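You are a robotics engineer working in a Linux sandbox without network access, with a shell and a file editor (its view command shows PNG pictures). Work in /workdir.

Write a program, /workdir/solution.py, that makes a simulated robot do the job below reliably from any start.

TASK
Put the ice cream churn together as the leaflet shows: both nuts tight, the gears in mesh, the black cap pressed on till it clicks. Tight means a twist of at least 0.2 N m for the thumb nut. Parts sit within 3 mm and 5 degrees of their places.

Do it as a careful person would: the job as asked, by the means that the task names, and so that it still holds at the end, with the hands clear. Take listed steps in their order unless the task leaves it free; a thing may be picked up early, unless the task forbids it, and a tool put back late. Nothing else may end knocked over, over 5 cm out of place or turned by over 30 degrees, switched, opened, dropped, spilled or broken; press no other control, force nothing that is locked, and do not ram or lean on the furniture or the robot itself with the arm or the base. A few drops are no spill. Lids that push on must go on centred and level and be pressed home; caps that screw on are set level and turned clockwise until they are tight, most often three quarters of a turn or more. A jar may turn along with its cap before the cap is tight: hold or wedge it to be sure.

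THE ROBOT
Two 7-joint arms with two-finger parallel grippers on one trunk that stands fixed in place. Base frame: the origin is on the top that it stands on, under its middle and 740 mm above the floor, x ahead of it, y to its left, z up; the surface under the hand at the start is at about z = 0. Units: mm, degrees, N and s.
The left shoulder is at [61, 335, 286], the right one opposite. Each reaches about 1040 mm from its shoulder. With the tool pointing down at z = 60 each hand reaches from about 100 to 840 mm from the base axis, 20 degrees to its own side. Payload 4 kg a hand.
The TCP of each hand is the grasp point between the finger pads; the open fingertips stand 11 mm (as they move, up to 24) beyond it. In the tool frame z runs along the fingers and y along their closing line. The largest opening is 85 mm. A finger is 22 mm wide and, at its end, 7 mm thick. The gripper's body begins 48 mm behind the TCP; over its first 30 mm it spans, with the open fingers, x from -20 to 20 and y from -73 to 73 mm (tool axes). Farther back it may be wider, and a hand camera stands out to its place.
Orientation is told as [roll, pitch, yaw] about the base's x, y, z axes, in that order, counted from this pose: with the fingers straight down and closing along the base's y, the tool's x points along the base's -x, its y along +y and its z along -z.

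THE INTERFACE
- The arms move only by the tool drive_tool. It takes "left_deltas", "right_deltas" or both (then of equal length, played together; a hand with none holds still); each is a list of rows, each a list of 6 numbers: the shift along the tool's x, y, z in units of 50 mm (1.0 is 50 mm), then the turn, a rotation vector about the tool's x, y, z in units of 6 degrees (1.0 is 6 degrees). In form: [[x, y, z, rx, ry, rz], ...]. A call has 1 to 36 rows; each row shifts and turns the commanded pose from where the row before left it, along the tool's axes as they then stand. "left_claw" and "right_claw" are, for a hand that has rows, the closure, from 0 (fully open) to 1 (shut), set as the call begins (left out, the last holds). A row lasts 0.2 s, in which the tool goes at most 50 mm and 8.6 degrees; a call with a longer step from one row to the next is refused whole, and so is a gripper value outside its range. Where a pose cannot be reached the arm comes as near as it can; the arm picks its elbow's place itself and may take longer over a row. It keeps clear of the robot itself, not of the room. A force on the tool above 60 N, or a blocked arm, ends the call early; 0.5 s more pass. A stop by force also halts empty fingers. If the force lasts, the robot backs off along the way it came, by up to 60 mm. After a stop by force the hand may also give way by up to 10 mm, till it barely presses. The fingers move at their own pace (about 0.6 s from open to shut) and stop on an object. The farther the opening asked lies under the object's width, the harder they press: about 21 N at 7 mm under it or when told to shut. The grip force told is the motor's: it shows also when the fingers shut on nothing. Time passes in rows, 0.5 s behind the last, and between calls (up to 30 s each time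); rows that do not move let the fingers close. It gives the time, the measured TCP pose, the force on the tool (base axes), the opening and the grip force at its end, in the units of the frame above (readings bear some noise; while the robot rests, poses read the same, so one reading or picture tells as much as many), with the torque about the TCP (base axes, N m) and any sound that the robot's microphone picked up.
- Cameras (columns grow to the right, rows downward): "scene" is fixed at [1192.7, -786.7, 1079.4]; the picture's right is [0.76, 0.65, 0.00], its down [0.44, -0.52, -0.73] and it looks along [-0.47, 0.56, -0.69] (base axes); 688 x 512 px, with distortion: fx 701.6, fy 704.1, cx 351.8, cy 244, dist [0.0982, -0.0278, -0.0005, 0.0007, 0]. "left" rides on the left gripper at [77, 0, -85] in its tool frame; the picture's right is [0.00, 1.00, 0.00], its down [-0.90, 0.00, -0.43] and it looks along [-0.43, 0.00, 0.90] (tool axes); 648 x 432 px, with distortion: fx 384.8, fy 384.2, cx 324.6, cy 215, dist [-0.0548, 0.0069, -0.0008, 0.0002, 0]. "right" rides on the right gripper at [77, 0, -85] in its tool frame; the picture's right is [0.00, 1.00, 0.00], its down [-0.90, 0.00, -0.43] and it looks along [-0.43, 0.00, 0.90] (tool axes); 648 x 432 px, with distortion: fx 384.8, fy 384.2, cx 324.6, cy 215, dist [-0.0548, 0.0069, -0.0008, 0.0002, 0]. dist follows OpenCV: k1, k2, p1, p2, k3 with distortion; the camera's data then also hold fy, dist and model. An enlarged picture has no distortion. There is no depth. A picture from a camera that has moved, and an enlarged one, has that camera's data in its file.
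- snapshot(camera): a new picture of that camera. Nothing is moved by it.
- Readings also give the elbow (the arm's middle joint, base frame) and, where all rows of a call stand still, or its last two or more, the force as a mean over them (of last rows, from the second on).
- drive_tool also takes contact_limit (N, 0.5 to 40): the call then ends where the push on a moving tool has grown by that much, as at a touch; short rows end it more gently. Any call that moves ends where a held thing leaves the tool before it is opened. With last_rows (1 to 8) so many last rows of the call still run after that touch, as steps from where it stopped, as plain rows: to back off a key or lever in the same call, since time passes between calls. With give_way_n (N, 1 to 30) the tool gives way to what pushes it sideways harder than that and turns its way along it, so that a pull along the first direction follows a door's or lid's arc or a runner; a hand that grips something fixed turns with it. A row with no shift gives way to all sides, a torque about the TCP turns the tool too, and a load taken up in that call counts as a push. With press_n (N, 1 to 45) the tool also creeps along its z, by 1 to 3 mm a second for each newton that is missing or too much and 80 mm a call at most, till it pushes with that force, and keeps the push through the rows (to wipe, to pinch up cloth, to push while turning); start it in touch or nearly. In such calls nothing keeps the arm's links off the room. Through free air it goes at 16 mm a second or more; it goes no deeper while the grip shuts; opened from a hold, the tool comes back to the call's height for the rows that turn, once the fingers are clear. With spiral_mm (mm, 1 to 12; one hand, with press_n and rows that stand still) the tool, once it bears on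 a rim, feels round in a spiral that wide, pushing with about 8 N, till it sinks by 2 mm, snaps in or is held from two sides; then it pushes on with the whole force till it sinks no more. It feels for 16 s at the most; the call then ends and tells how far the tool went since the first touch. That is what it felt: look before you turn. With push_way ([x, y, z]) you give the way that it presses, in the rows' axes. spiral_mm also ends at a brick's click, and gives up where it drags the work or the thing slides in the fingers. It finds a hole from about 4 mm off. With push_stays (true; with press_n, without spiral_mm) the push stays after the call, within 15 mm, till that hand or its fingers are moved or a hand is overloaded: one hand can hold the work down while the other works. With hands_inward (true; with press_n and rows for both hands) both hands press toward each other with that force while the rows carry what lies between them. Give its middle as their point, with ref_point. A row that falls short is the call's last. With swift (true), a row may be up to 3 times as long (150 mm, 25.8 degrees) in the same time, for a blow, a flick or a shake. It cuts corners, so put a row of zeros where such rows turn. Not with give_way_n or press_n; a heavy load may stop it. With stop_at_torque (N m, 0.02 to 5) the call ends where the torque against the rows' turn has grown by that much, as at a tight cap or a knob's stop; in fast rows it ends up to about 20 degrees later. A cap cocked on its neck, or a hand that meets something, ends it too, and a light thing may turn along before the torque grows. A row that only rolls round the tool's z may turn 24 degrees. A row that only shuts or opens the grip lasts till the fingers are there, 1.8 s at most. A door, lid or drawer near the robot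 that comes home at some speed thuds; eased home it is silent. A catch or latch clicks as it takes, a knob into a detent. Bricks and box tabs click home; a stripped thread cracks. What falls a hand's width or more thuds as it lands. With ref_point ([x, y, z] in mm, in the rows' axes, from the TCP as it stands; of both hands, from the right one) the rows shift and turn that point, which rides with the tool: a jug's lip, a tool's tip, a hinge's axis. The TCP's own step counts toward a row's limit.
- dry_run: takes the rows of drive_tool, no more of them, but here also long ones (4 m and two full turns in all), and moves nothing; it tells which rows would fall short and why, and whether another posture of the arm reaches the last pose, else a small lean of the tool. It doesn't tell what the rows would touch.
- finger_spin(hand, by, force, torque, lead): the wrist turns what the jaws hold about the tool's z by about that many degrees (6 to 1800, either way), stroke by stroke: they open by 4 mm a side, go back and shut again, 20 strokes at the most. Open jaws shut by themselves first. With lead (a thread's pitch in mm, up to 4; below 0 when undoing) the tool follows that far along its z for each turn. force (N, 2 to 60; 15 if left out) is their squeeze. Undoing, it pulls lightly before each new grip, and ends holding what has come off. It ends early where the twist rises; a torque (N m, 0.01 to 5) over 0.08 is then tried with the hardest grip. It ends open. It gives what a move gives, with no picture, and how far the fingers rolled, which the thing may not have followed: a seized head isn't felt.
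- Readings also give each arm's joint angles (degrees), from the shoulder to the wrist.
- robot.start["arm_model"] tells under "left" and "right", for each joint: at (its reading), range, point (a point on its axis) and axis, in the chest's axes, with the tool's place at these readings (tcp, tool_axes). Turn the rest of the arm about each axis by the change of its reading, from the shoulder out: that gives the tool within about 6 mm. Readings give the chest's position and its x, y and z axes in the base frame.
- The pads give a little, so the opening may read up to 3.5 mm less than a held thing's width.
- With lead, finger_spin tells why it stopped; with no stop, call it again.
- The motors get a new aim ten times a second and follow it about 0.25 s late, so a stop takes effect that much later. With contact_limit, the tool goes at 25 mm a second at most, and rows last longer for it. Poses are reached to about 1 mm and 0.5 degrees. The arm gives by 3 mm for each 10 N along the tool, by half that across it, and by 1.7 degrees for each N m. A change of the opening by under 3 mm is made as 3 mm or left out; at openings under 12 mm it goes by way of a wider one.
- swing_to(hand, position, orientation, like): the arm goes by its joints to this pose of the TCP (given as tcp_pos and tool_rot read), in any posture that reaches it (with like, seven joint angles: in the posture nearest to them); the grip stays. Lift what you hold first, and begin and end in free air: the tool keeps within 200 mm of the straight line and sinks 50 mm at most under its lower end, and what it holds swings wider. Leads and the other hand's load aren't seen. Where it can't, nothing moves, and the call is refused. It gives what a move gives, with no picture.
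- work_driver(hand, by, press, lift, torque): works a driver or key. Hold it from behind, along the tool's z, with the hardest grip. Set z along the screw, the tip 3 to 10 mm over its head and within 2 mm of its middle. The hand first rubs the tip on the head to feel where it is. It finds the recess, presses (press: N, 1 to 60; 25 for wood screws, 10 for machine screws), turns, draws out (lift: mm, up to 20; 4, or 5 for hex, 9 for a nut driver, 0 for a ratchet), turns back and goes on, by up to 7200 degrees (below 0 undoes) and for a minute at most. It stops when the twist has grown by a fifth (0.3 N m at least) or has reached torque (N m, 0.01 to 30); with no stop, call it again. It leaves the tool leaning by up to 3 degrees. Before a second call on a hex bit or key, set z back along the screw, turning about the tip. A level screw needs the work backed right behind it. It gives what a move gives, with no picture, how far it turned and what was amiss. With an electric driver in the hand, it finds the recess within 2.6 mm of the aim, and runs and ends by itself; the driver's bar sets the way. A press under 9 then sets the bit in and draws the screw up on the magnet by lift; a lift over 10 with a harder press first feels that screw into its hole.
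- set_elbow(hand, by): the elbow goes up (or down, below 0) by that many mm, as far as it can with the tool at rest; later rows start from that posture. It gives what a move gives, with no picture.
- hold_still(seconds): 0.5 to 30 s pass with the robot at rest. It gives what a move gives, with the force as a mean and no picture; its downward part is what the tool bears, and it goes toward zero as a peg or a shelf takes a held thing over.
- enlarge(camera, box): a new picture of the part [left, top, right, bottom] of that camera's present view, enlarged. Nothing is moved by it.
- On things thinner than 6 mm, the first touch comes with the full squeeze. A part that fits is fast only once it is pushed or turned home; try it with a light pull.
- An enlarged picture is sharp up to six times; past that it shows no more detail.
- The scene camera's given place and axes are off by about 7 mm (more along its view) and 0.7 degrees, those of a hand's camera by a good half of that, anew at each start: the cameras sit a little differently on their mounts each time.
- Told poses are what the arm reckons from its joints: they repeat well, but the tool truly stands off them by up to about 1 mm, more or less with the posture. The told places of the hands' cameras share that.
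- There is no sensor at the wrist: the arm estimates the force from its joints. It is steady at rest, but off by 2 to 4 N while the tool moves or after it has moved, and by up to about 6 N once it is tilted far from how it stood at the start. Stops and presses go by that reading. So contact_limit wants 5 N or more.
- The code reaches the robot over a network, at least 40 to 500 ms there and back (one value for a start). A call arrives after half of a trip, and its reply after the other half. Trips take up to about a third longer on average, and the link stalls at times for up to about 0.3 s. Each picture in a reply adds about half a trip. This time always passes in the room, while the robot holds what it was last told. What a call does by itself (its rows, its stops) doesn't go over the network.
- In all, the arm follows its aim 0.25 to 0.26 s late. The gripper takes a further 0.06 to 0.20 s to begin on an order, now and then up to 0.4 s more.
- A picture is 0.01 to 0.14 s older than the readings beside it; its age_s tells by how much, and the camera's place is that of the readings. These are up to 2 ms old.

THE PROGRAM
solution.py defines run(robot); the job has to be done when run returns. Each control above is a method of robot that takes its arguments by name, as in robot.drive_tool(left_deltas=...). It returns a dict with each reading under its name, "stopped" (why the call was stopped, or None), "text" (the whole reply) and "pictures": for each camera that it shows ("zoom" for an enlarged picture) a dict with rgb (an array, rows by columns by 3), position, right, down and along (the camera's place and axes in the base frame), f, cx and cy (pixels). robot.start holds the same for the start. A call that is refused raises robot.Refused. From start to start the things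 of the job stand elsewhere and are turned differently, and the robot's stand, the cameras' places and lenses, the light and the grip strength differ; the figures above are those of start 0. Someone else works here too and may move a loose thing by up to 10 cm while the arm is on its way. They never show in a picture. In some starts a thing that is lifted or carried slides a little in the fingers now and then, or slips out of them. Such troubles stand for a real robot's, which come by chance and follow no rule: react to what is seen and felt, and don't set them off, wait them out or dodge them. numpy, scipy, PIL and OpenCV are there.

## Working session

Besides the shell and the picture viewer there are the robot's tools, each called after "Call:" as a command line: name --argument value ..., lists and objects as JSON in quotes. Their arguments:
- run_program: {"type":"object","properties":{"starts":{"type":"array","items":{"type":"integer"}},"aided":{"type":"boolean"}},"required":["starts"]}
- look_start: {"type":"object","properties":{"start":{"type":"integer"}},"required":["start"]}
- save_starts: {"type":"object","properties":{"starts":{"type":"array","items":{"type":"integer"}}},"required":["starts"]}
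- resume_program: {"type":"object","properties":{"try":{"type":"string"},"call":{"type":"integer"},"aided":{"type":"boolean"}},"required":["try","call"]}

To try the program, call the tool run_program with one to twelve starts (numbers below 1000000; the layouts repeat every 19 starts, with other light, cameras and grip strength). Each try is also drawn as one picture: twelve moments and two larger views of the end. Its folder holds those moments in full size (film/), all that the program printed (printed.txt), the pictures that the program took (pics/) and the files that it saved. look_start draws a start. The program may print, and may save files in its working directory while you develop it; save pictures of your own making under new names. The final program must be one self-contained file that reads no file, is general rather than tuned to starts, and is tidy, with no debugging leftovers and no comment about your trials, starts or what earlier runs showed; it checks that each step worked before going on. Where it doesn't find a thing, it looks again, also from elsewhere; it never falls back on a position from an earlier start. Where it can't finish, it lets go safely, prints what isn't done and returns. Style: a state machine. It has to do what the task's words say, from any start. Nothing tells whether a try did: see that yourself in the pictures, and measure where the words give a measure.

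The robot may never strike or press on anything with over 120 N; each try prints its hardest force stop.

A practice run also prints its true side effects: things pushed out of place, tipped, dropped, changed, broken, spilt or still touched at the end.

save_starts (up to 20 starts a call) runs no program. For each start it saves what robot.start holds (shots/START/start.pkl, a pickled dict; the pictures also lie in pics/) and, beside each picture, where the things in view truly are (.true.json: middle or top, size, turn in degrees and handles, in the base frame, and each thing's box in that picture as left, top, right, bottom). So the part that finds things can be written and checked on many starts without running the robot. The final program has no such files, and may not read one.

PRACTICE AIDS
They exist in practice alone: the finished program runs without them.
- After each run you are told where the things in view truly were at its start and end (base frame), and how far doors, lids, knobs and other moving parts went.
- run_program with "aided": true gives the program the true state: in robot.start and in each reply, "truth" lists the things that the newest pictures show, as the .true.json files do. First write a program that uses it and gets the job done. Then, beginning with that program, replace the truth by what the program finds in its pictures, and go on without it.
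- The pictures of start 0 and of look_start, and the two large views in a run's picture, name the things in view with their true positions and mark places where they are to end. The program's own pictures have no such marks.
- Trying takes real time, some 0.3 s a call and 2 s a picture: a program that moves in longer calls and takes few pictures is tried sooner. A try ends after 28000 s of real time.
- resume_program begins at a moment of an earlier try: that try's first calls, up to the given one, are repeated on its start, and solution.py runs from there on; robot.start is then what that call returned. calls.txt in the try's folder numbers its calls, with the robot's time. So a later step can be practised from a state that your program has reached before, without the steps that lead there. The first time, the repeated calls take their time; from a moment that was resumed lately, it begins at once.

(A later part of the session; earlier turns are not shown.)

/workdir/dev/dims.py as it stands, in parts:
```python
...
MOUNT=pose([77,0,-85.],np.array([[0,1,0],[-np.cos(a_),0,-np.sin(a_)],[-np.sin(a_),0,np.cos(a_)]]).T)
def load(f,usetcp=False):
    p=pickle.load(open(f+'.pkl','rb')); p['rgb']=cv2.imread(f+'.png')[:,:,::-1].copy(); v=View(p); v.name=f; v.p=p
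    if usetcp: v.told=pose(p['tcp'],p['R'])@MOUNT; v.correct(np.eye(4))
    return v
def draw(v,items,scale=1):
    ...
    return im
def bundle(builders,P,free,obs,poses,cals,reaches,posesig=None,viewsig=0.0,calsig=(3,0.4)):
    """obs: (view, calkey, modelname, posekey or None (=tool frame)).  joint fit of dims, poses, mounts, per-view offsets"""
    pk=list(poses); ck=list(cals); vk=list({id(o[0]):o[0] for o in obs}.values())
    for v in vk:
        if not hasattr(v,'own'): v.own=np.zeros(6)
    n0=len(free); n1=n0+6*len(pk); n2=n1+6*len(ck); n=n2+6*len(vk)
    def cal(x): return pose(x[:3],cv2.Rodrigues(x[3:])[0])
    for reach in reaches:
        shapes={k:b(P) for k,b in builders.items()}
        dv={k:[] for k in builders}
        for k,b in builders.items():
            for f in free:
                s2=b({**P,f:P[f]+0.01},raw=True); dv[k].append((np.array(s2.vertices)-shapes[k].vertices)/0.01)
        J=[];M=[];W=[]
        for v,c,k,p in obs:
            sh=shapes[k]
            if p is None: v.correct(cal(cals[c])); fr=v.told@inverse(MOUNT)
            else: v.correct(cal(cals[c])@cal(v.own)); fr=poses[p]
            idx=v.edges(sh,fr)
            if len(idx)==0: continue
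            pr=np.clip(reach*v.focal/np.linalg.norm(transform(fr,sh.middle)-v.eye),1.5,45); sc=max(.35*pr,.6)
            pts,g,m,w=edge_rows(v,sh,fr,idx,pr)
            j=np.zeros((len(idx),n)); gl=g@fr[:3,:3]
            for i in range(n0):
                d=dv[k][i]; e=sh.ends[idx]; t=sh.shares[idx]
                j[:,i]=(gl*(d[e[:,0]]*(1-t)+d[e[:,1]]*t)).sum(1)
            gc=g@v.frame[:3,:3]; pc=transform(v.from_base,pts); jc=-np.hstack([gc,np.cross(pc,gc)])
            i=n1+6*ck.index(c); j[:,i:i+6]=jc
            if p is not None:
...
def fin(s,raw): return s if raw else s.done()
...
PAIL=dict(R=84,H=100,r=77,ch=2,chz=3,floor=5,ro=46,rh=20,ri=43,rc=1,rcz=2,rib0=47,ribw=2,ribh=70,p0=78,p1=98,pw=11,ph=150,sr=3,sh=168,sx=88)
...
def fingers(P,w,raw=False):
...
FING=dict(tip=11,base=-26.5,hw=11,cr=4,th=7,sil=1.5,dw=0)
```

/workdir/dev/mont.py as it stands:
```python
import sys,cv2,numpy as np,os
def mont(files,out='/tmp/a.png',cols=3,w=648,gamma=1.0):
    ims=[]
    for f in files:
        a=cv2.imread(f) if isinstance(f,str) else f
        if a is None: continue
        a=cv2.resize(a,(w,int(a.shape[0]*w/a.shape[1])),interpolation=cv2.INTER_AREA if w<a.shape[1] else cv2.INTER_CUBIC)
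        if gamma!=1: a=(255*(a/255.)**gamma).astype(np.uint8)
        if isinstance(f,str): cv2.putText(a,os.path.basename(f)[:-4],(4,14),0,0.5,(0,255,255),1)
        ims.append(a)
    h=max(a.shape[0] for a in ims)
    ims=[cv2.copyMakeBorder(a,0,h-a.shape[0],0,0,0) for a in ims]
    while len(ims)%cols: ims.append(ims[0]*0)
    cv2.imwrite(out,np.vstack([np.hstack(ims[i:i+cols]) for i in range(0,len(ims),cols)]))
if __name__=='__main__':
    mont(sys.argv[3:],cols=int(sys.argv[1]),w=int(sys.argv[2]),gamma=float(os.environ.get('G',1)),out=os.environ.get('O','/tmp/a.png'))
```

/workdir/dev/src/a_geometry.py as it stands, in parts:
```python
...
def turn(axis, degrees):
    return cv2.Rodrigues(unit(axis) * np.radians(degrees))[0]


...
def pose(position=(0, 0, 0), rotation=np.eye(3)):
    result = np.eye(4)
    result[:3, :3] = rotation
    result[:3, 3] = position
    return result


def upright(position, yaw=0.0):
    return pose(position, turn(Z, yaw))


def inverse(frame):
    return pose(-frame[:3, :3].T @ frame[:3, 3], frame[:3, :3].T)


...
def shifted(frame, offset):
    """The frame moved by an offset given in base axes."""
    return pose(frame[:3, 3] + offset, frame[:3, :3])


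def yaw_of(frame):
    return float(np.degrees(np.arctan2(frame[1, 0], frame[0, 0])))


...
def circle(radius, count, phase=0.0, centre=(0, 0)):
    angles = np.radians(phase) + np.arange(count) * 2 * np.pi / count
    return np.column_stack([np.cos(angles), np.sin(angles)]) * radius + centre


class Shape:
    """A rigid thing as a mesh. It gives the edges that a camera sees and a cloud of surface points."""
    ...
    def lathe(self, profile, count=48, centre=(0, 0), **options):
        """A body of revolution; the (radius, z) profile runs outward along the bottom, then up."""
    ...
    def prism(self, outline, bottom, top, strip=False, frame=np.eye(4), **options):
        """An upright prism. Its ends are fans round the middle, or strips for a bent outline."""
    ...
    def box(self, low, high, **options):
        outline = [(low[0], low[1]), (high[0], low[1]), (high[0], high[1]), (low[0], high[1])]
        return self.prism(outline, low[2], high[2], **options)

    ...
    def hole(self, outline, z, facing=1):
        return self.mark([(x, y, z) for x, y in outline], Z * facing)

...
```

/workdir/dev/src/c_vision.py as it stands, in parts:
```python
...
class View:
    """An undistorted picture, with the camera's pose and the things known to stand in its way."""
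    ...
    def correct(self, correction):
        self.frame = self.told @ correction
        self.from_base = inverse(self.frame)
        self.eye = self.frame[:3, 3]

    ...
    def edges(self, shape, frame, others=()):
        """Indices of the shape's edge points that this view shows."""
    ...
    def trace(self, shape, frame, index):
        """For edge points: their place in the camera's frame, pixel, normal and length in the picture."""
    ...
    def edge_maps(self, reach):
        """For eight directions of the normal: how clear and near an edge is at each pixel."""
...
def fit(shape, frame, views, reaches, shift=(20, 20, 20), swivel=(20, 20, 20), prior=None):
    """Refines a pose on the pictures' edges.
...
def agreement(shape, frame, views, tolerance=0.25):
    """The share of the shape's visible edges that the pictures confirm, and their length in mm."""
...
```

View /tmp/a.png

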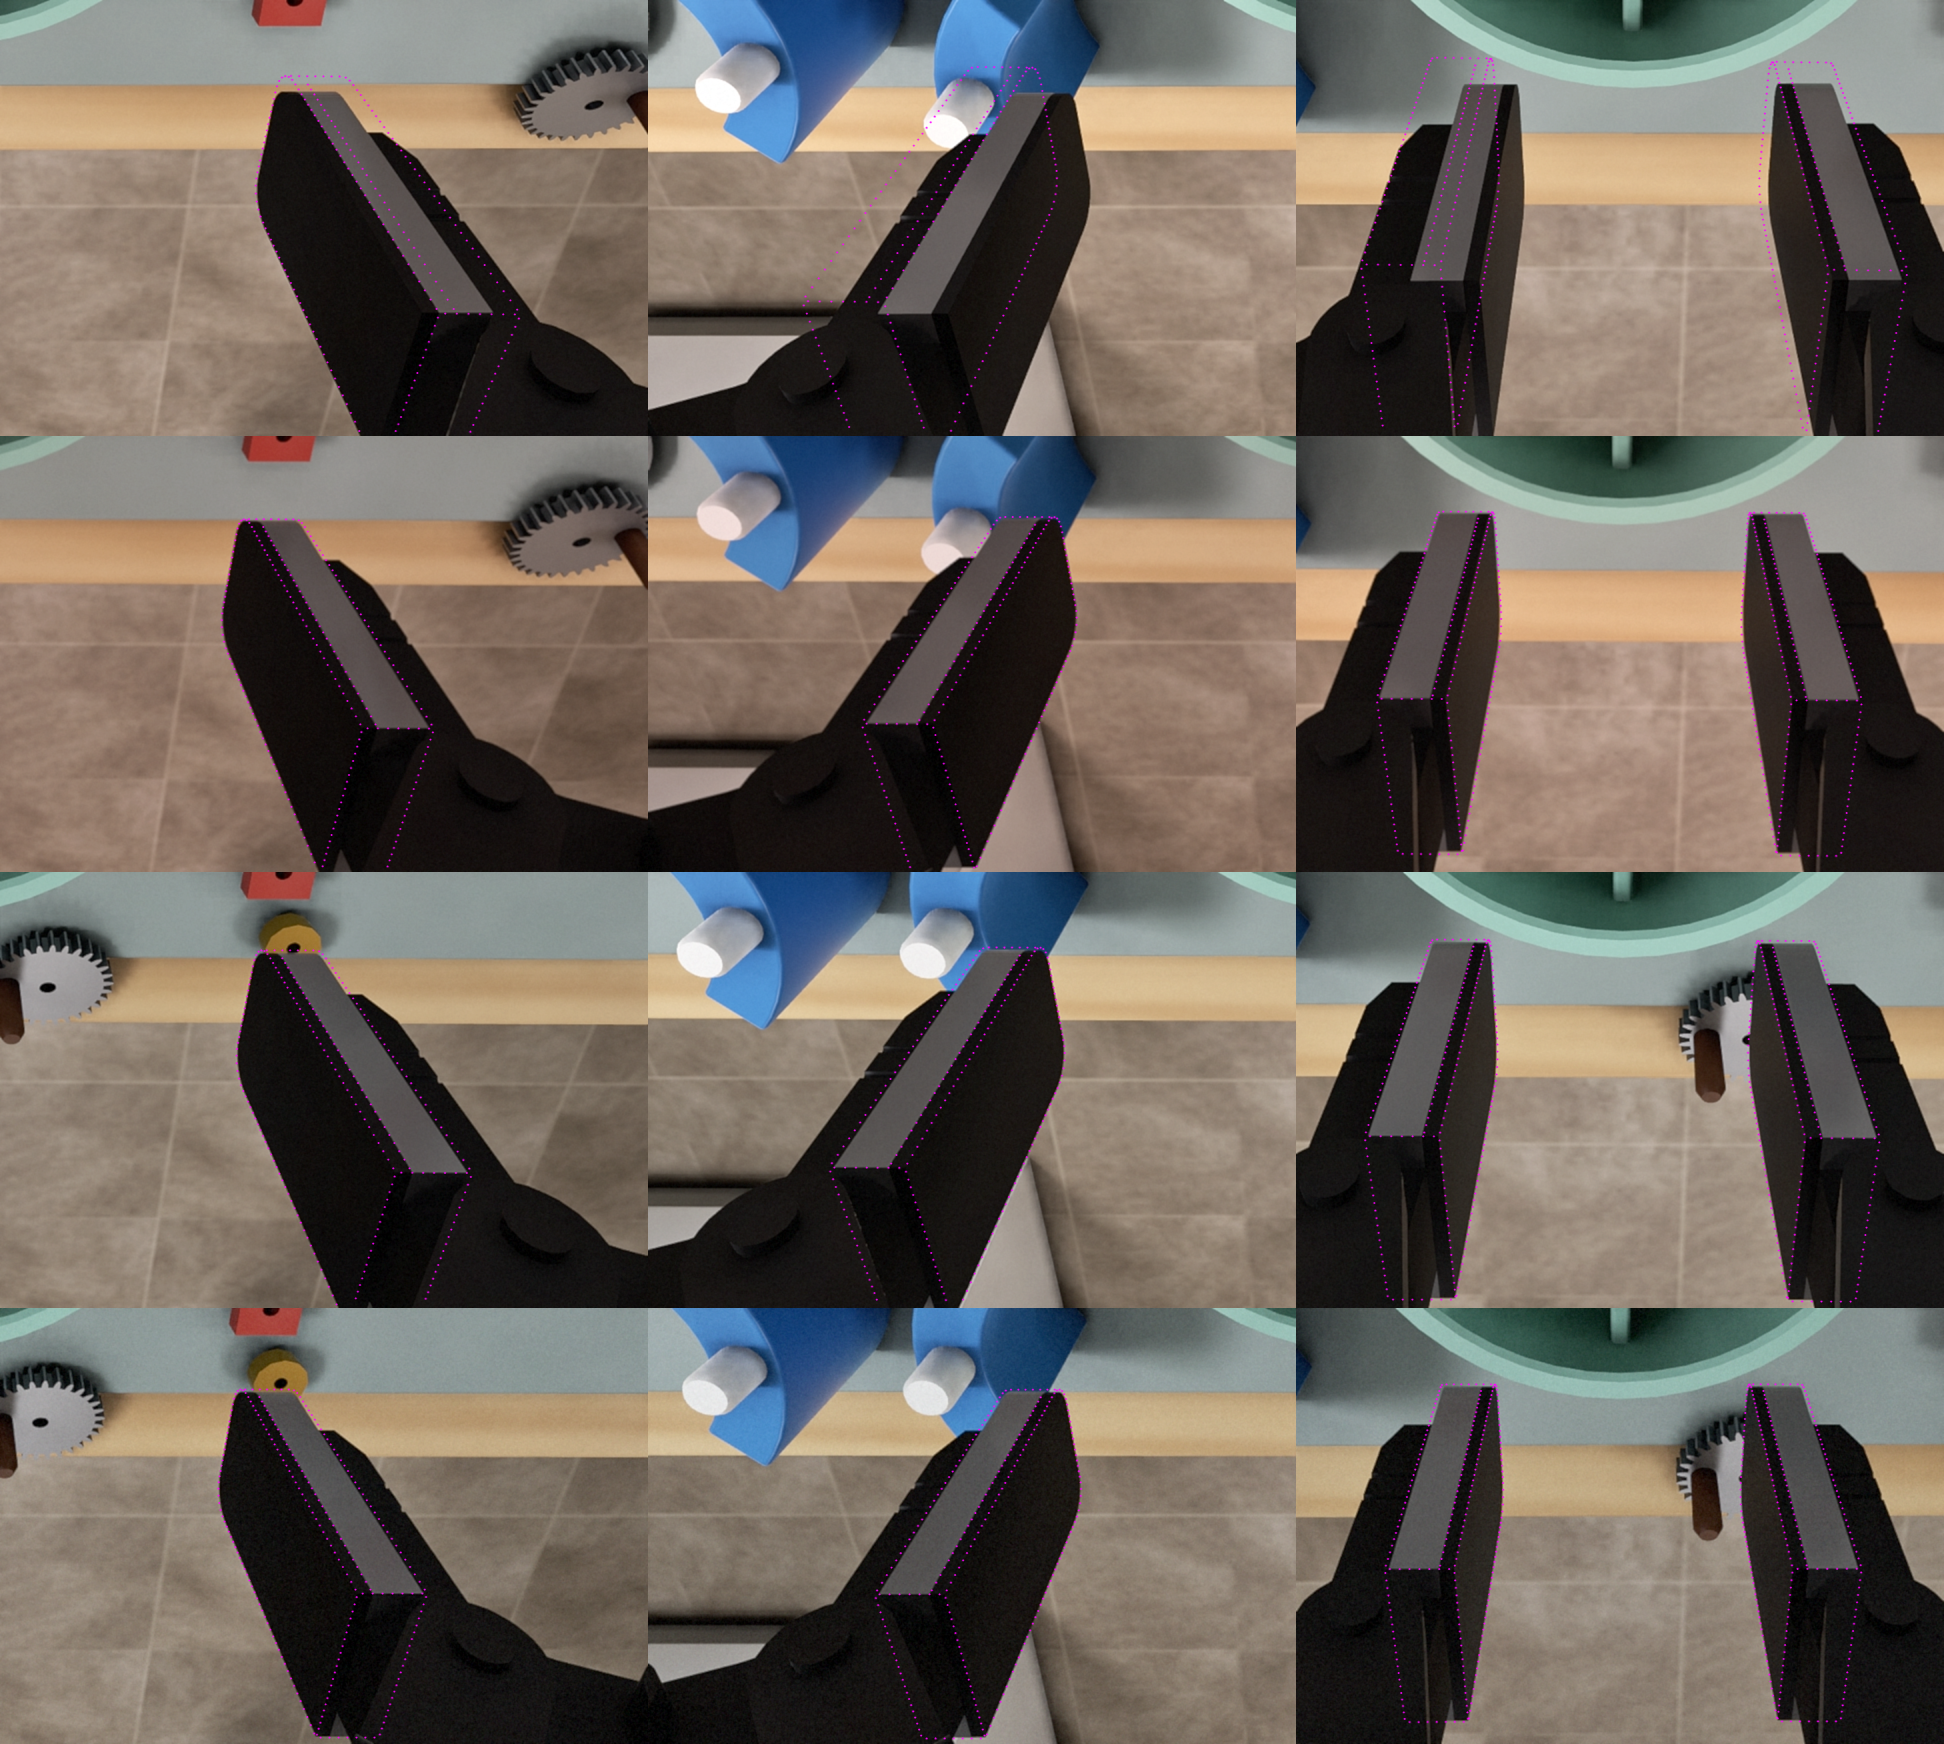

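```bash
cd /workdir/dev; cat >> src/c_vision.py <<'EOF'

def grid(*spans):
    """Offsets on a grid; each span is (half width, pitch)."""
    return np.array(list(itertools.product(*(np.arange(-int(half / pitch), int(half / pitch) + 1) * pitch
                                             for half, pitch in spans))), float)


def scan(shape, frame, views, offsets, reach, most=160):
    """How well the edges match for each shift of the pose; reach (mm) is the miss still tolerated."""
    scores, total = np.zeros(len(offsets)), 1e-9
    for view in views:
        index = view.edges(shape, frame)
        if len(index) < 8:
            continue
        points, _, normals, lengths = view.trace(shape, frame, index)
        scale = view.focal / np.median(points[:, 2])
        chosen = np.searchsorted(np.cumsum(lengths), (np.arange(most) + 0.5) / most * lengths.sum())
        bins = np.round(np.arctan2(normals[chosen, 1], normals[chosen, 0]) * 8 / np.pi).astype(int) % 8
        maps = view.edge_maps(int(min((2, 3, 4, 6, 9, 13, 19), key=lambda n: abs(n - reach * scale))))
        moved = points[chosen].astype(np.float32) + (offsets @ view.frame[:3, :3]).astype(np.float32)[:, None]
        pixels = np.clip(view.pixels(moved) + 0.5, 0, view.size - 1).astype(int)
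        scores += maps[bins, pixels[..., 1], pixels[..., 0]].mean(1) * lengths.sum() / scale
        total += lengths.sum() / scale
    return scores / total, total

EOF
cat >> dims.py <<'EOF'
def coarse_cal(vs,shapes):
    offs=grid((9,1.),(9,1.),(12,1.5)); sc=0
    for v,s in zip(vs,shapes):
        v.correct(np.eye(4)); fr=v.told@inverse(MOUNT)
        sc=sc+scan(s,fr,[v],-offs@v.told[:3,:3].T,0.8)[0]
    return np.r_[offs[np.argmax(sc)],0,0,0]
EOF
cat > d1.py <<'EOF'
from dims import *
import time
P={**PAIL,**FING}; P.update(R=84,H=105,r=76,ribh=80,ribw=2.2,rh=22,ro=46.5,ri=43,pw=11,rib0=46,th=6.6)
B={'p':pail,'fo':lambda P,raw=False:fingers(P,85.2,raw),'fc':lambda P,raw=False:fingers(P,34.3,raw)}
obs=[];poses={};cals={};obs2=[]
usetcp=len(sys.argv)>1
for st,ps in ((16,upright([500,-5,11],90)),(0,upright([500,45,11],90)),(6,upright([450,-5,11],90)),(14,upright([462.8,31.8,11],135))):
  for h in ('left','right'):
    d=f'../runs/004_start{st}/{h}_'; k=f'{h}{st}'; poses[k]=ps
    o=[(load(d+n),k,m,None) for n,m in (('fing1','fo'),('fing-1','fo'),('fingc','fc'))]
    cals[k]=coarse_cal([x[0] for x in o],[B[x[2]](P) for x in o]); obs+=o
    obs2+=[(load(d+n,usetcp),k,'p',k) for n in ['pail0','pail90','pail180','pail270']]
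ims=bundle(B,P,['th','sil','cr','hw','base'],obs,{},cals,[1.5,1,1,.7,.5,.5,.3,.3])
ims=bundle(B,P,[],obs+obs2,poses,cals,[3,2,2],posesig={k:[10,10,.01,1e-4,1e-4,.1] for k in poses})
ims=bundle(B,P,list(PAIL)+list(FING),obs+obs2,poses,cals,[3,3,2,2,2,1.5,1.5,1,1,1,.7,.7,.5,.5],viewsig=.3)
for o in obs2: print(o[0].name[-22:],o[0].own[:3],np.degrees(o[0].own[3:]))
mont(ims[24:28],cols=2,w=972)
pickle.dump((P,cals,poses),open('d1.pkl','wb'))
EOF
time python3 d1.py
```

```text
{'th': 6.64, 'sil': 1.57, 'cr': 4.81, 'hw': 10.92, 'base': -26.33}
med miss 0.340105254020231
cal left16 [-2.94 -2.17  0.11] [-0.03 -0.13  0.15]
cal right16 [ 0.38 -1.68 -4.16] [ 0.04 -0.17 -0.21]
cal left0 [0.03 0.05 1.45] [ 0.12 -0.11 -0.22]
cal right0 [-0.62 -1.74 -5.88] [ 0.19  0.26 -0.04]
cal left6 [-1.13  0.77 -6.22] [-0.11  0.48 -0.03]
cal right6 [ 4.01  3.13 -2.51] [ 0.15 -0.   -0.12]
cal left14 [-2.49 -1.42  1.81] [ 0.06  0.36 -0.4 ]
cal right14 [-2.73  0.62 -0.03] [0.3  0.41 0.09]
{}
med miss 0.5971478452457116
cal left16 [-3.19 -2.08  0.16] [ 0.05 -0.06  0.05]
cal right16 [ 0.55 -2.59 -1.92] [-0.05 -0.2  -0.15]
cal left0 [ 0.08 -1.33  4.38] [ 0.01 -0.12 -0.19]
cal right0 [-0.67 -1.66 -5.77] [ 0.24  0.28 -0.03]
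cal left6 [-1.3  -0.55 -3.1 ] [-0.21  0.58  0.02]
cal right6 [ 4.01  2.33 -0.46] [ 0.12  0.01 -0.09]
cal left14 [-2.27 -1.24  1.91] [ 0.2   0.33 -0.25]
cal right14 [-2.75 -0.56  2.31] [0.1  0.43 0.1 ]
pose left16 [500.66  -4.76  11.01] 90.21 0.0
pose right16 [499.06  -4.76  11.  ] 90.07 0.0
pose left0 [500.17  45.07  11.  ] 90.08 0.0
pose right0 [499.88  44.54  11.  ] 89.95 0.0
pose left6 [450.8  -5.6  11. ] 89.88 0.0
pose right6 [449.04  -4.25  11.  ] 90.06 0.0
pose left14 [463.21  31.6   11.01] 134.95 0.0
pose right14 [463.33  31.37  11.  ] 135.02 0.0
{'R': 86.35, 'H': 105.65, 'r': 78.01, 'ch': 2.13, 'chz': 2.03, 'floor': 10.93, 'ro': 47.67, 'rh': 24.69, 'ri': 43.49, 'rc': -0.49, 'rcz': 1.14, 'rib0': 46.95, 'ribw': 2.93, 'ribh': 84.67, 'p0': 80.25, 'p1': 99.61, 'pw': 12.02, 'ph': 150.87, 'sr': 3.07, 'sh': 169.36, 'sx': 89.57, 'tip': 16.32, 'base': -24.75, 'hw': 12.6, 'cr': 10.06, 'th': 5.07, 'sil': -0.0, 'dw': 3.34}
med miss 0.23872853070497513
cal left16 [-2.91 -4.64  0.69] [-0.15 -0.14  0.18]
cal right16 [ 0.63 -4.12 -3.63] [-0.05 -0.24 -0.14]
cal left0 [ 0.03 -2.35  2.02] [ 0.04 -0.1  -0.22]
cal right0 [-0.67 -4.25 -5.37] [ 0.06  0.28 -0.04]
cal left6 [-1.32 -1.67 -5.64] [-0.22  0.56 -0.04]
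cal right6 [ 3.88  0.8  -1.98] [ 0.1   0.06 -0.17]
cal left14 [-2.47 -3.92  2.4 ] [-0.08  0.35 -0.37]
cal right14 [-2.65 -1.89  0.56] [0.14 0.38 0.15]
pose left16 [501.17  -3.58   5.06] 90.03 0.13
pose right16 [499.13  -4.69   4.14] 90.1 0.1
pose left0 [500.25  44.99   4.98] 90.08 0.05
pose right0 [499.47  43.59   4.44] 89.99 0.05
pose left6 [450.9   -5.7    4.99] 89.97 0.05
pose right6 [448.96  -4.21   3.99] 90.04 0.09
pose left14 [464.33  32.28   5.24] 135.05 0.17
pose right14 [463.49  31.41   4.3 ] 135.0 0.12
004_start16/left_pail0 [-0.01  0.09  0.01] [-0.02  0.01  0.02]
04_start16/left_pail90 [-0.12 -0.12  0.07] [ 0.01  0.01 -0.01]
4_start16/left_pail180 [-0.09  0.1  -0.03] [-0.    0.01  0.01]
4_start16/left_pail270 [-0.14  0.01 -0.01] [-0.   -0.01 -0.01]
04_start16/right_pail0 [-0.09 -0.17  0.04] [ 0.   -0.01  0.01]
4_start16/right_pail90 [ 0.01 -0.    0.06] [0. 0. 0.]
_start16/right_pail180 [0.11 0.05 0.14] [-0.    0.01  0.  ]
_start16/right_pail270 [ 0.22  0.18 -0.21] [-0.01  0.02 -0.01]
/004_start0/left_pail0 [-0.1   0.07 -0.02] [-0.02  0.    0.01]
004_start0/left_pail90 [-0.    0.08 -0.15] [-0.    0.01 -0.01]
04_start0/left_pail180 [0.01 0.1  0.11] [-0.01  0.01  0.01]
04_start0/left_pail270 [ 0.08 -0.16  0.11] [ 0.01 -0.01 -0.01]
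004_start0/right_pail0 [ 0.03  0.2  -0.06] [-0.03  0.01  0.  ]
04_start0/right_pail90 [ 0.08 -0.   -0.04] [-0.    0.01  0.01]
4_start0/right_pail180 [ 0.11  0.   -0.06] [-0.    0.01  0.  ]
4_start0/right_pail270 [ 0.04 -0.06  0.23] [-0.01  0.   -0.01]
/004_start6/left_pail0 [ 0.18  0.01 -0.03] [0.01 0.02 0.02]
004_start6/left_pail90 [-0.01 -0.07 -0.05] [ 0.   -0.   -0.01]
04_start6/left_pail180 [0.11 0.   0.11] [0.   0.02 0.01]
04_start6/left_pail270 [ 0.04  0.01 -0.05] [-0.01  0.01 -0.01]
004_start6/right_pail0 [ 0.04 -0.02  0.07] [ 0.01 -0.   -0.  ]
04_start6/right_pail90 [ 0.01  0.03 -0.07] [-0.01 -0.   -0.01]
4_start6/right_pail180 [ 0.16 -0.08 -0.03] [ 0.    0.01 -0.01]
4_start6/right_pail270 [ 0.17 -0.03 -0.03] [-0.   -0.    0.01]
004_start14/left_pail0 [ 0.01 -0.03  0.01] [-0.    0.    0.02]
04_start14/left_pail90 [ 0.15 -0.15 -0.11] [-0.01  0.01  0.  ]
4_start14/left_pail180 [-0.08 -0.11 -0.18] [ 0.    0.02 -0.01]
4_start14/left_pail270 [-0.01 -0.13  0.07] [ 0.  0. -0.]
04_start14/right_pail0 [ 0.14  0.07 -0.02] [-0.01  0.03  0.  ]
4_start14/right_pail90 [ 0.02 -0.03 -0.  ] [0.   0.01 0.01]
_start14/right_pail180 [-0.03 -0.    0.16] [ 0.01  0.   -0.01]
_start14/right_pail270 [-0.07  0.21 -0.02] [-0.03 -0.    0.01]
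real	2m38.773s
user	3m20.265s
sys	0m9.788s
```

View /tmp/a.png

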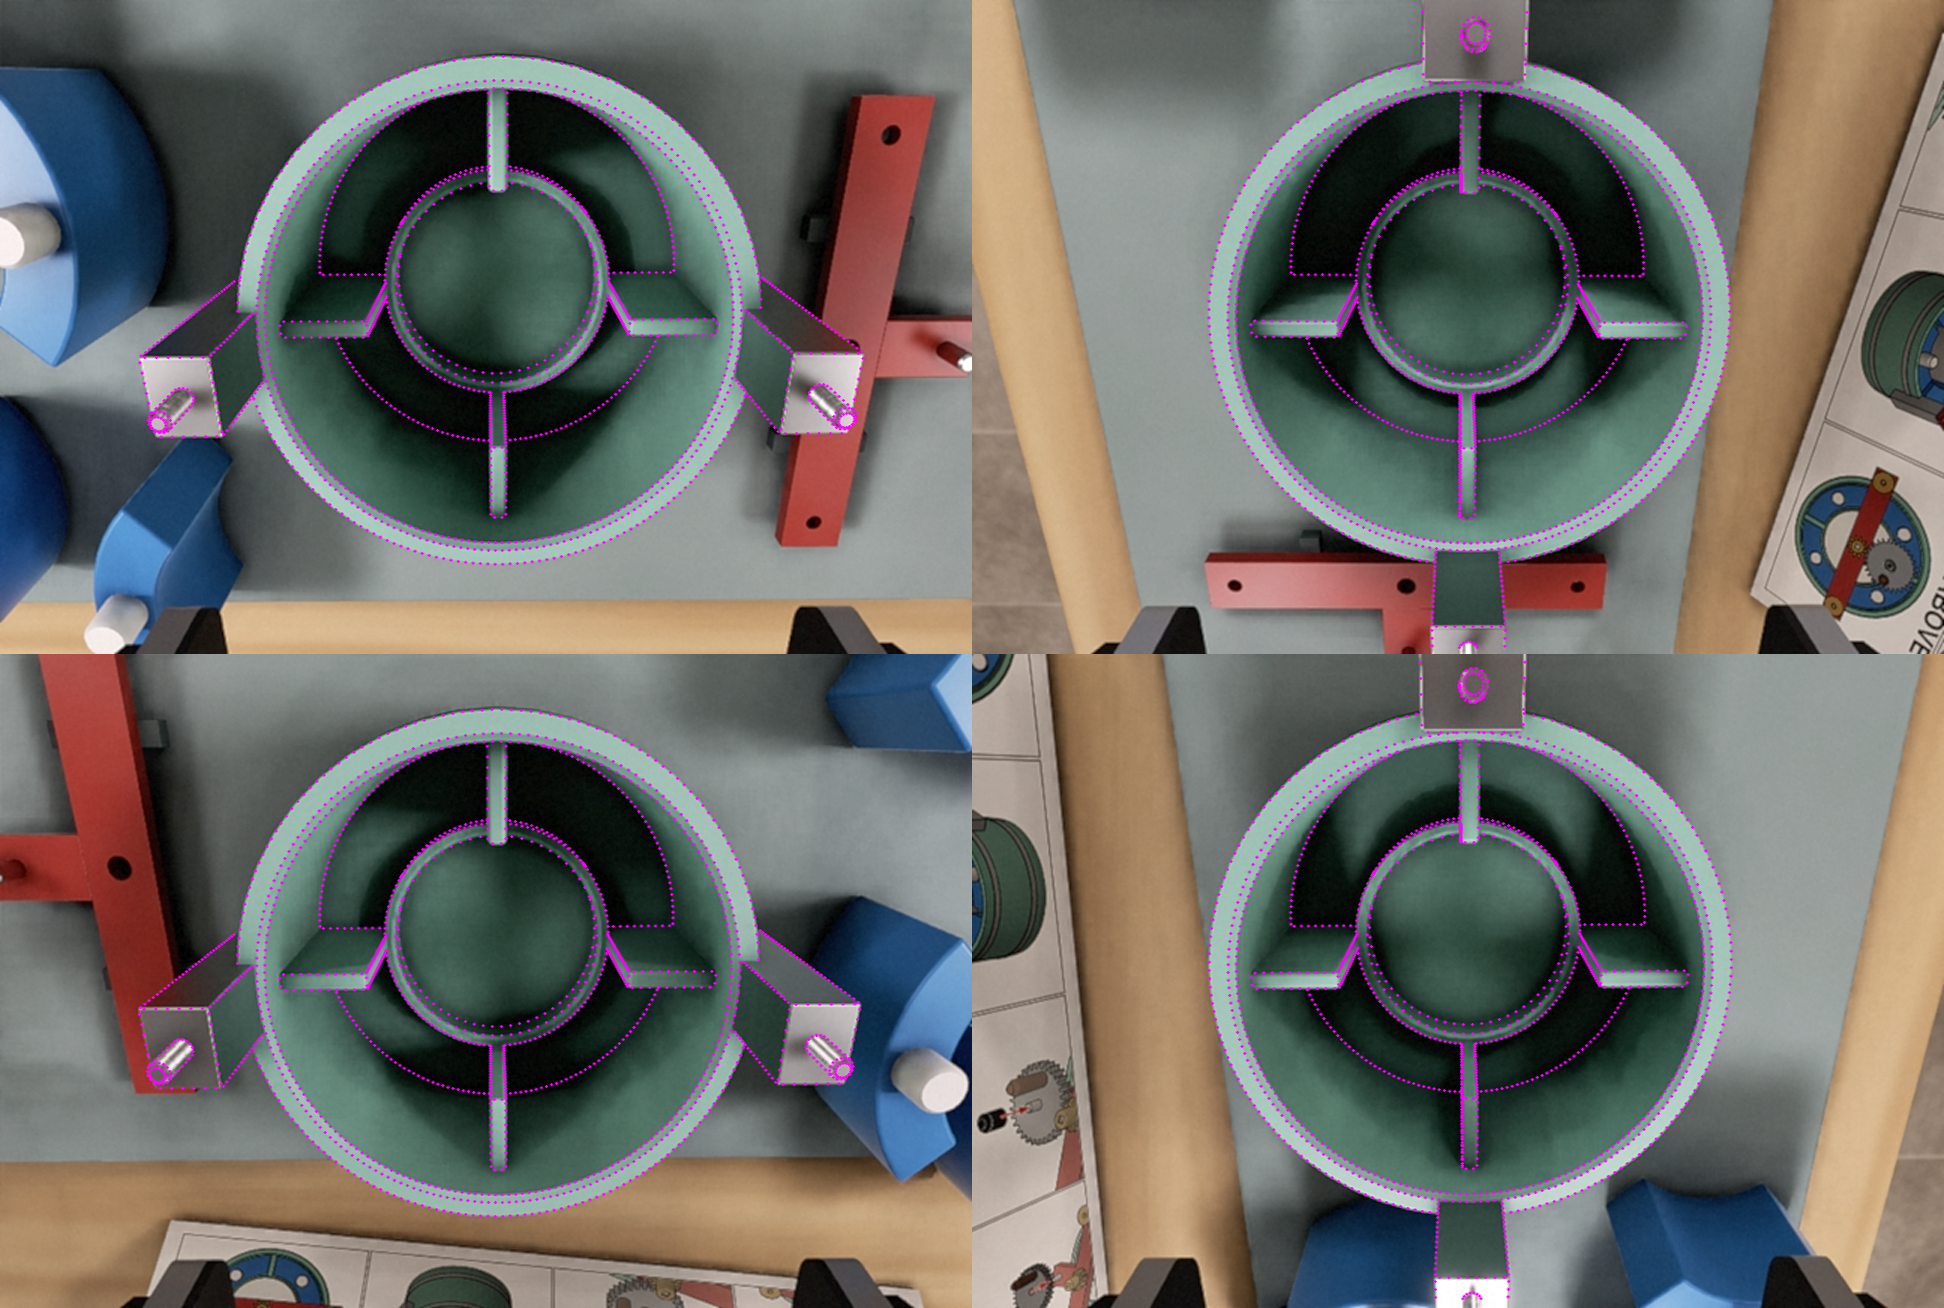

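```bash
cd /workdir/dev; sed -i 's/pr=np.clip(reach\*v.focal/pr=np.clip((reach if p is not None else min(reach,REACHF))*v.focal/; s/^def bundle/REACHF=0.5\ndef bundle/' dims.py
sed -i 's/s2=b({\*\*P,f:P\[f\]+0.01},raw=True); dv\[k\].append((np.array(s2.vertices)-shapes\[k\].vertices)\/0.01)/\n                if (k,f) not in DV or f=="cr": DV[k,f]=(np.array(b({**P,f:P[f]+0.01},raw=True).vertices)-shapes[k].vertices)\/0.01\n                dv[k].append(DV[k,f])/; s/^    for reach in reaches:/    DV={}\n    for reach in reaches:/' dims.py
sed -i 's/^    for v in vk:$/    for v in vk:/' dims.py
cat > d1.py <<'EOF'
from dims import *
P={**PAIL,**FING}; P.update(R=85,H=105.3,r=76.7,ch=2,chz=2,floor=10,ro=47,rh=25.5,ri=43,rc=1,rcz=1,rib0=46.2,ribw=2.9,ribh=85,p0=79,pw=11.8,th=6.64,sil=1.57,cr=4.8,hw=10.92,base=-26.33)
B={'p':pail,'fo':lambda P,raw=False:fingers(P,85.2,raw),'fc':lambda P,raw=False:fingers(P,34.3,raw)}
obs=[];poses={};cals={};obs2=[]
for st,ps in ((16,upright([500,-5,11],90)),(0,upright([500,45,11],90)),(14,upright([462.8,31.8,11],135))):
  for h in ('left','right'):
    d=f'../runs/004_start{st}/{h}_'; k=f'{h}{st}'; poses[k]=ps
    o=[(load(d+n),k,m,None) for n,m in (('fing1','fo'),('fing-1','fo'),('fingc','fc'))]
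    cals[k]=coarse_cal([x[0] for x in o],[B[x[2]](P) for x in o]); obs+=o
    obs2+=[(load(d+n),k,'p',k) for n in ['pail0','pail90','pail180','pail270']]
import dims; dims.REACHF=2
ims=bundle(B,P,[],obs,{},cals,[1.5,1,.7,.5])
dims.REACHF=.4
ims=bundle(B,P,[],obs+obs2,poses,cals,[3,2,1.5,1],posesig={k:[10,10,10,.001,.001,.1] for k in poses},viewsig=.15)
ims=bundle(B,P,[k for k in list(PAIL)+list(FING) if k not in('p1','sh','dw')],obs+obs2,poses,cals,[1.5,1,1,1,.7,.7,.5,.5],viewsig=.15)
pickle.dump((P,cals,poses),open('d1.pkl','wb'))
mont(ims[:3]+ims[18:21],cols=3,w=648)
EOF
time python3 d1.py
```

```text
{}
med miss 0.28971798514998015
cal left16 [-2.89 -2.1   0.06] [ 0.01 -0.14  0.17]
cal right16 [ 0.64 -1.77 -4.1 ] [-0.01 -0.26 -0.15]
cal left0 [0.08 0.02 1.49] [ 0.1  -0.13 -0.21]
cal right0 [-0.62 -1.75 -5.87] [ 0.18  0.26 -0.04]
cal left14 [-1.36 -0.87  1.48] [ 0.39 -0.01 -0.01]
cal right14 [-2.74  0.59 -0.02] [0.28 0.41 0.08]
{}
med miss 0.3330266794977861
cal left16 [-2.95 -2.19  0.11] [-0.04 -0.12  0.15]
cal right16 [ 0.39 -1.64 -4.17] [ 0.07 -0.16 -0.21]
cal left0 [-0.01  0.09  1.45] [ 0.15 -0.09 -0.23]
cal right0 [-0.7  -1.78 -5.87] [ 0.17  0.3  -0.04]
cal left14 [-1.5  -1.28  1.44] [0.08 0.12 0.09]
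cal right14 [-2.8   0.51  0.  ] [0.24 0.44 0.08]
pose left16 [501.17  -3.64  10.96] 90.07 0.11
pose right16 [499.14  -4.64  10.07] 90.17 0.11
pose left0 [500.24  44.95  10.86] 90.09 0.07
pose right0 [499.53  43.6   10.29] 89.98 0.08
pose left14 [464.28  32.27  11.38] 134.55 0.15
pose right14 [463.49  31.46  10.14] 135.08 0.11
{'R': 84.94, 'H': 105.02, 'r': 76.73, 'ch': 2.09, 'chz': 2.04, 'floor': 12.38, 'ro': 46.9, 'rh': 25.77, 'ri': 42.44, 'rc': 2.1, 'rcz': 1.67, 'rib0': 46.17, 'ribw': 2.89, 'ribh': 84.41, 'p0': 78.87, 'pw': 11.79, 'ph': 149.58, 'sr': 3.01, 'sx': 87.97, 'tip': 11.7, 'base': -25.63, 'hw': 10.93, 'cr': 4.8, 'th': 6.64, 'sil': 1.57}
med miss 0.23633158206939697
cal left16 [-2.98 -2.52  0.75] [-0.05 -0.11  0.14]
cal right16 [ 0.42 -1.96 -3.54] [ 0.06 -0.18 -0.2 ]
cal left0 [ 0.   -0.23  2.08] [ 0.14 -0.09 -0.23]
cal right0 [-0.69 -2.11 -5.23] [ 0.16  0.29 -0.04]
cal left14 [-1.52 -1.64  2.07] [0.05 0.13 0.09]
cal right14 [-2.79  0.2   0.64] [0.23 0.44 0.08]
pose left16 [501.15  -3.57  10.5 ] 90.08 0.13
pose right16 [499.15  -4.63   9.63] 90.16 0.1
pose left0 [500.23  45.    10.42] 90.09 0.05
pose right0 [499.51  43.62   9.89] 89.98 0.08
pose left14 [464.29  32.28  11.01] 134.54 0.16
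pose right14 [463.5   31.46   9.72] 135.07 0.1
real	0m48.079s
user	1m6.335s
sys	0m4.847s
```

```bash
cd /workdir/dev; cat >> dims.py <<'EOF'
FING.update(th=6.64,sil=1.57,cr=4.8,hw=10.92,base=-26.33)
PAIL.update(R=85,H=105,r=76.7,ch=2.1,chz=2,floor=12,ro=46.9,rh=25.8,ri=42.6,rc=2,rcz=1.7,rib0=46.2,ribw=2.9,ribh=84.5,p0=78.9,pw=11.8,ph=149.7)
def can(P,raw=False):
    s=Shape(2.)
    s.lathe([(0,0),(42,0),(42,115),(P['cri'],115),(P['cri'],P['cf']),(P['cso'],P['cf']),(P['cso'],P['csh']),(P['csi']+P['csc'],P['csh']),(P['csi'],P['csh']-P['csc']),(P['csi'],P['cf']),(0,P['cf'])],64)
    return fin(s,raw)
def lid(P,raw=False):
    s=Shape(1.5)
    s.lathe([(0,0),(38,0),(38,P['l0']),(44,P['l0']),(44,P['l1']),(P['lk'],P['l1']),(P['lk'],27),(0,27)],64).hole(circle(P['lh'],32),27)
    return fin(s,raw)
def block(P,raw=False):
    s=Shape(2.)
    ao=np.radians(np.linspace(-P['bao'],P['bao'],17)); ai=np.radians(np.linspace(P['bai'],-P['bai'],17))
    out=np.vstack([np.c_[np.cos(ao),np.sin(ao)]*P['bro'],np.c_[np.cos(ai),np.sin(ai)]*P['bri']])
    s.prism(out-[P['bk'],0],0,P['bh'],strip=True)
    s.lathe([(0,P['bh']),(P['bkr'],P['bh']),(P['bkr'],105-P['bkc']),(P['bkr']-P['bkc'],105),(0,105)],32)
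    return fin(s,raw)
def teeth(n,r0,r1,r2,w0,w1,w2,ph=0):
    pts=np.array([(r0,-w0),(r1,-w1),(r2,-w2),(r2,w2),(r1,w1),(r0,w0)])
    return np.vstack([pts@turn(Z,ph+360*k/n)[:2,:2].T for k in range(n)])
def crank(P,raw=False):
    s=Shape(1.5)
    s.prism(teeth(30,P['kr0'],30,P['kr2'],P['kw0'],P['kw1'],P['kw2'],P['kph']),0,P['kh']).hole(circle(P['khole'],32),P['kh'])
    s.lathe([(0,P['kh']),(P['khr'],P['kh']),(P['khr'],40-P['khc']),(P['khr']-P['khc2'],40),(0,40)],24,centre=(P['khx'],0))
    return fin(s,raw)
def bridge(P,raw=False):
    s=Shape(2.)
    s.box((-102,-P['gw'],0),(102,P['gw'],P['gh'])).box((-P['gaw'],P['gw'],0),(P['gaw'],P['gal'],P['gh']))
    s.hole(circle(P['gh0'],24),P['gh'])
    for x in (-1,1): s.hole(circle(P['gh1'],24,0,(x*P['ghx'],0)),P['gh'])
    s.lathe([(0,P['gh']),(P['gpr'],P['gh']),(P['gpr'],30-P['gpc']),(P['gpr']-P['gpc'],30),(0,30)],24,centre=(0,P['gpy']))
    return fin(s,raw)
def nut(P,raw=False):
    s=Shape(.7)
    s.prism(circle(P['nr'],12,P['nph']),P['n0'],15,crease=40).hole(circle(P['nh'],12,P['nph']),15)
    s.lathe([(0,0),(P['nb'],0),(P['nb'],P['n0']),(0,P['n0'])],32).hole(circle(P['nh2'],32),0,-1)
    return fin(s,raw)
def gear(P,raw=False):
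    s=Shape(.8)
    s.prism(teeth(12,P['sr0'],12,P['sr2'],P['sw0'],P['sw1'],P['sw2'],P['sph']),0,P['sth'])
    s.lathe([(0,P['sth']),(P['shr'],P['sth']),(P['shr'],21-P['shc']),(P['shr']-P['shc'],21),(0,21)],32).hole(circle(P['ssq']*2**.5,4,45),21)
    return fin(s,raw)
def cap(P,raw=False):
    s=Shape(.6)
    s.lathe([(0,0),(P['pr'],0),(P['pr'],P['pz']),(P['pt'],17),(0,17)],32)
    return fin(s,raw)
def paddle(P,raw=False):
    s=Shape(1.5)
    s.lathe([(0,0),(P['dr'],0),(P['dr'],P['dz']),(0,P['dz'])],16).prism(circle(P['dsq']*2**.5,4,45),P['dz'],165)
    for sg in (1,-1): s.box((sg*33.5-3,-P['dt'],P['d0']),(sg*33.5+3,P['dt'],P['d1']))
    for z in (P['d0']+P['db'],P['dm'],P['d1']-P['db']): s.box((-30.5,-P['dt'],z-P['db']),(30.5,P['dt'],z+P['db']))
    return fin(s,raw)
PARTS=dict(cri=39,cf=3,cso=10,csh=15,csi=5,csc=1.5,l0=7,l1=11,lk=13,lh=4.6,bao=42,bai=40,bro=74,bri=48,bk=61,bh=80,bkr=9,bkc=1.5,
 kr0=27.5,kr2=32,kw0=1.9,kw1=1.3,kw2=.5,kph=0,kh=10,khole=4.3,khr=6,khc=3,khc2=2.2,khx=20,gw=14,gh=10,gaw=13,gal=56,gh0=4.6,gh1=3.6,ghx=88,gpr=4,gpc=1,gpy=43,
 nr=13,nph=0,n0=5,nh=3.3,nb=7,nh2=4.3,sr0=9.4,sr2=14,sw0=1.6,sw1=1.3,sw2=.4,sph=0,sth=10,shr=8,shc=1,ssq=3.05,pr=7.5,pz=14,pt=4,dr=4,dz=145,dsq=2.8,dt=2.5,d0=25,d1=100,dm=62,db=4)
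EOF
cat > d2.py <<'EOF'
from dims import *
import dims,json
P={**PAIL,**FING,**PARTS}
B={'fo':lambda P,raw=False:fingers(P,85.2,raw)}
d='../runs/003_start4/'
st=pickle.load(open('../shots/4/start.pkl','rb'))
cals={};obs=[]
for h,ns in (('left',['pail0','pail1','bridge0','bridge1','stud0']),('right',['can1','can2'])):
    o=[(View(st['pictures'][h]),h,'fo',None)]+[(load(d+n),h,'fo',None) for n in ns]
    cals[h]=coarse_cal([x[0] for x in o],[B['fo'](P)]*len(o)); obs+=o
dims.REACHF=2
bundle(B,P,[],obs,{},cals,[1.5,1,.7,.5,.4])
pickle.dump(cals,open('cal4.pkl','wb'))
def cal(x): return pose(x[:3],cv2.Rodrigues(x[3:])[0])
S={'can':(can,'right',upright([499,-451,11]),['can0','can1','can2']),
'lid':(lid,'right',upright([659,-450,11]),['lid0','lid1','lid2']),
'blk':(block,'right',upright([655,-287.5,11],90),['blk0','blk1','blk2']),
'crank':(crank,'left',upright([710,-21,11],40),['crank0','crank1']),
'bridge':(bridge,'left',upright([580,100,21],0),['bridge0','bridge1','bridgez']),
'nut':(nut,'left',upright([725,119,11],157),['nut0','nut1']),
'nutb':(nut,'left',pose([762,217,15],turn(Z,-112)@turn(X,180)),['nutb0','nutb1']),
'gear':(gear,'left',upright([664,314,11],-41),['gear0','gear1']),
'cap':(cap,'left',upright([456,331,11]),['cap0','cap1']),
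'pad':(paddle,'left',upright([495,210,11],90),['pad0','pad1','padfoot','padtop'])}
ims=[];poses={}
for k,(b,h,fr,ns) in S.items():
    vs=[load(d+n) for n in ns]
    for v in vs: v.correct(cal(cals[h]))
    sh=b(P); offs=grid((3,.5),(3,.5),(1,1))
    fr=shifted(fr,offs[np.argmax(scan(sh,fr,vs,offs,.7)[0])])
    fr=fit(sh,fr,vs,[1.5,1,.5],swivel=(.01,.01,10)); poses[k]=fr
    print(k,fr[:3,3],yaw_of(fr),agreement(sh,fr,vs))
    ims+=[draw(v,[(sh,fr)],1.5) for v in (vs[1:] if k in('blk','pad') else vs[-1:])]
pickle.dump(poses,open('poses4.pkl','wb'))
mont(ims,cols=4,w=500)
EOF
time python3 d2.py
```

```text
{}
med miss 0.1427576437717405
cal left [-0.61  1.57 -8.31] [ 0.04 -0.21  0.  ]
cal right [ 3.78  1.65 -4.29] [-0.2   0.05 -0.24]
can [ 498.88 -450.61   10.29] -1.3546072040832564 (np.float64(0.6327421241880627), np.float64(1821.6171389458518))
lid [ 659.08 -449.46   10.41] 0.43100493472217954 (np.float64(0.8356450922849633), np.float64(1202.2388256979898))
blk [ 654.74 -287.04   14.17] 90.07843717606076 (np.float64(0.4570199361831174), np.float64(747.6901331654841))
crank [710.45 -20.89   9.81] 39.98821868428525 (np.float64(0.6150413831821889), np.float64(942.7081415854118))
bridge [579.9  100.12  21.29] -0.017644202254851873 (np.float64(0.7820100142131626), np.float64(1869.2124624769558))
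nut [724.35 119.04  12.66] 156.62988568524537 (np.float64(0.928243273244694), np.float64(260.3846006089586))
nutb [762.77 216.35  15.34] -111.75977559300617 (np.float64(0.8237533633244667), np.float64(341.1406587984194))
gear [664.15 313.7   11.25] -41.287218562632354 (np.float64(0.7151161267512262), np.float64(548.2379198356032))
cap [455.96 330.7   11.42] 1.3274921953513796 (np.float64(0.6614544013717294), np.float64(122.43296261331642))
pad [494.5  210.35  12.81] 89.99923722579773 (np.float64(0.42924046725423876), np.float64(947.7692389393768))
real	0m10.762s
user	0m11.800s
sys	0m0.508s
```

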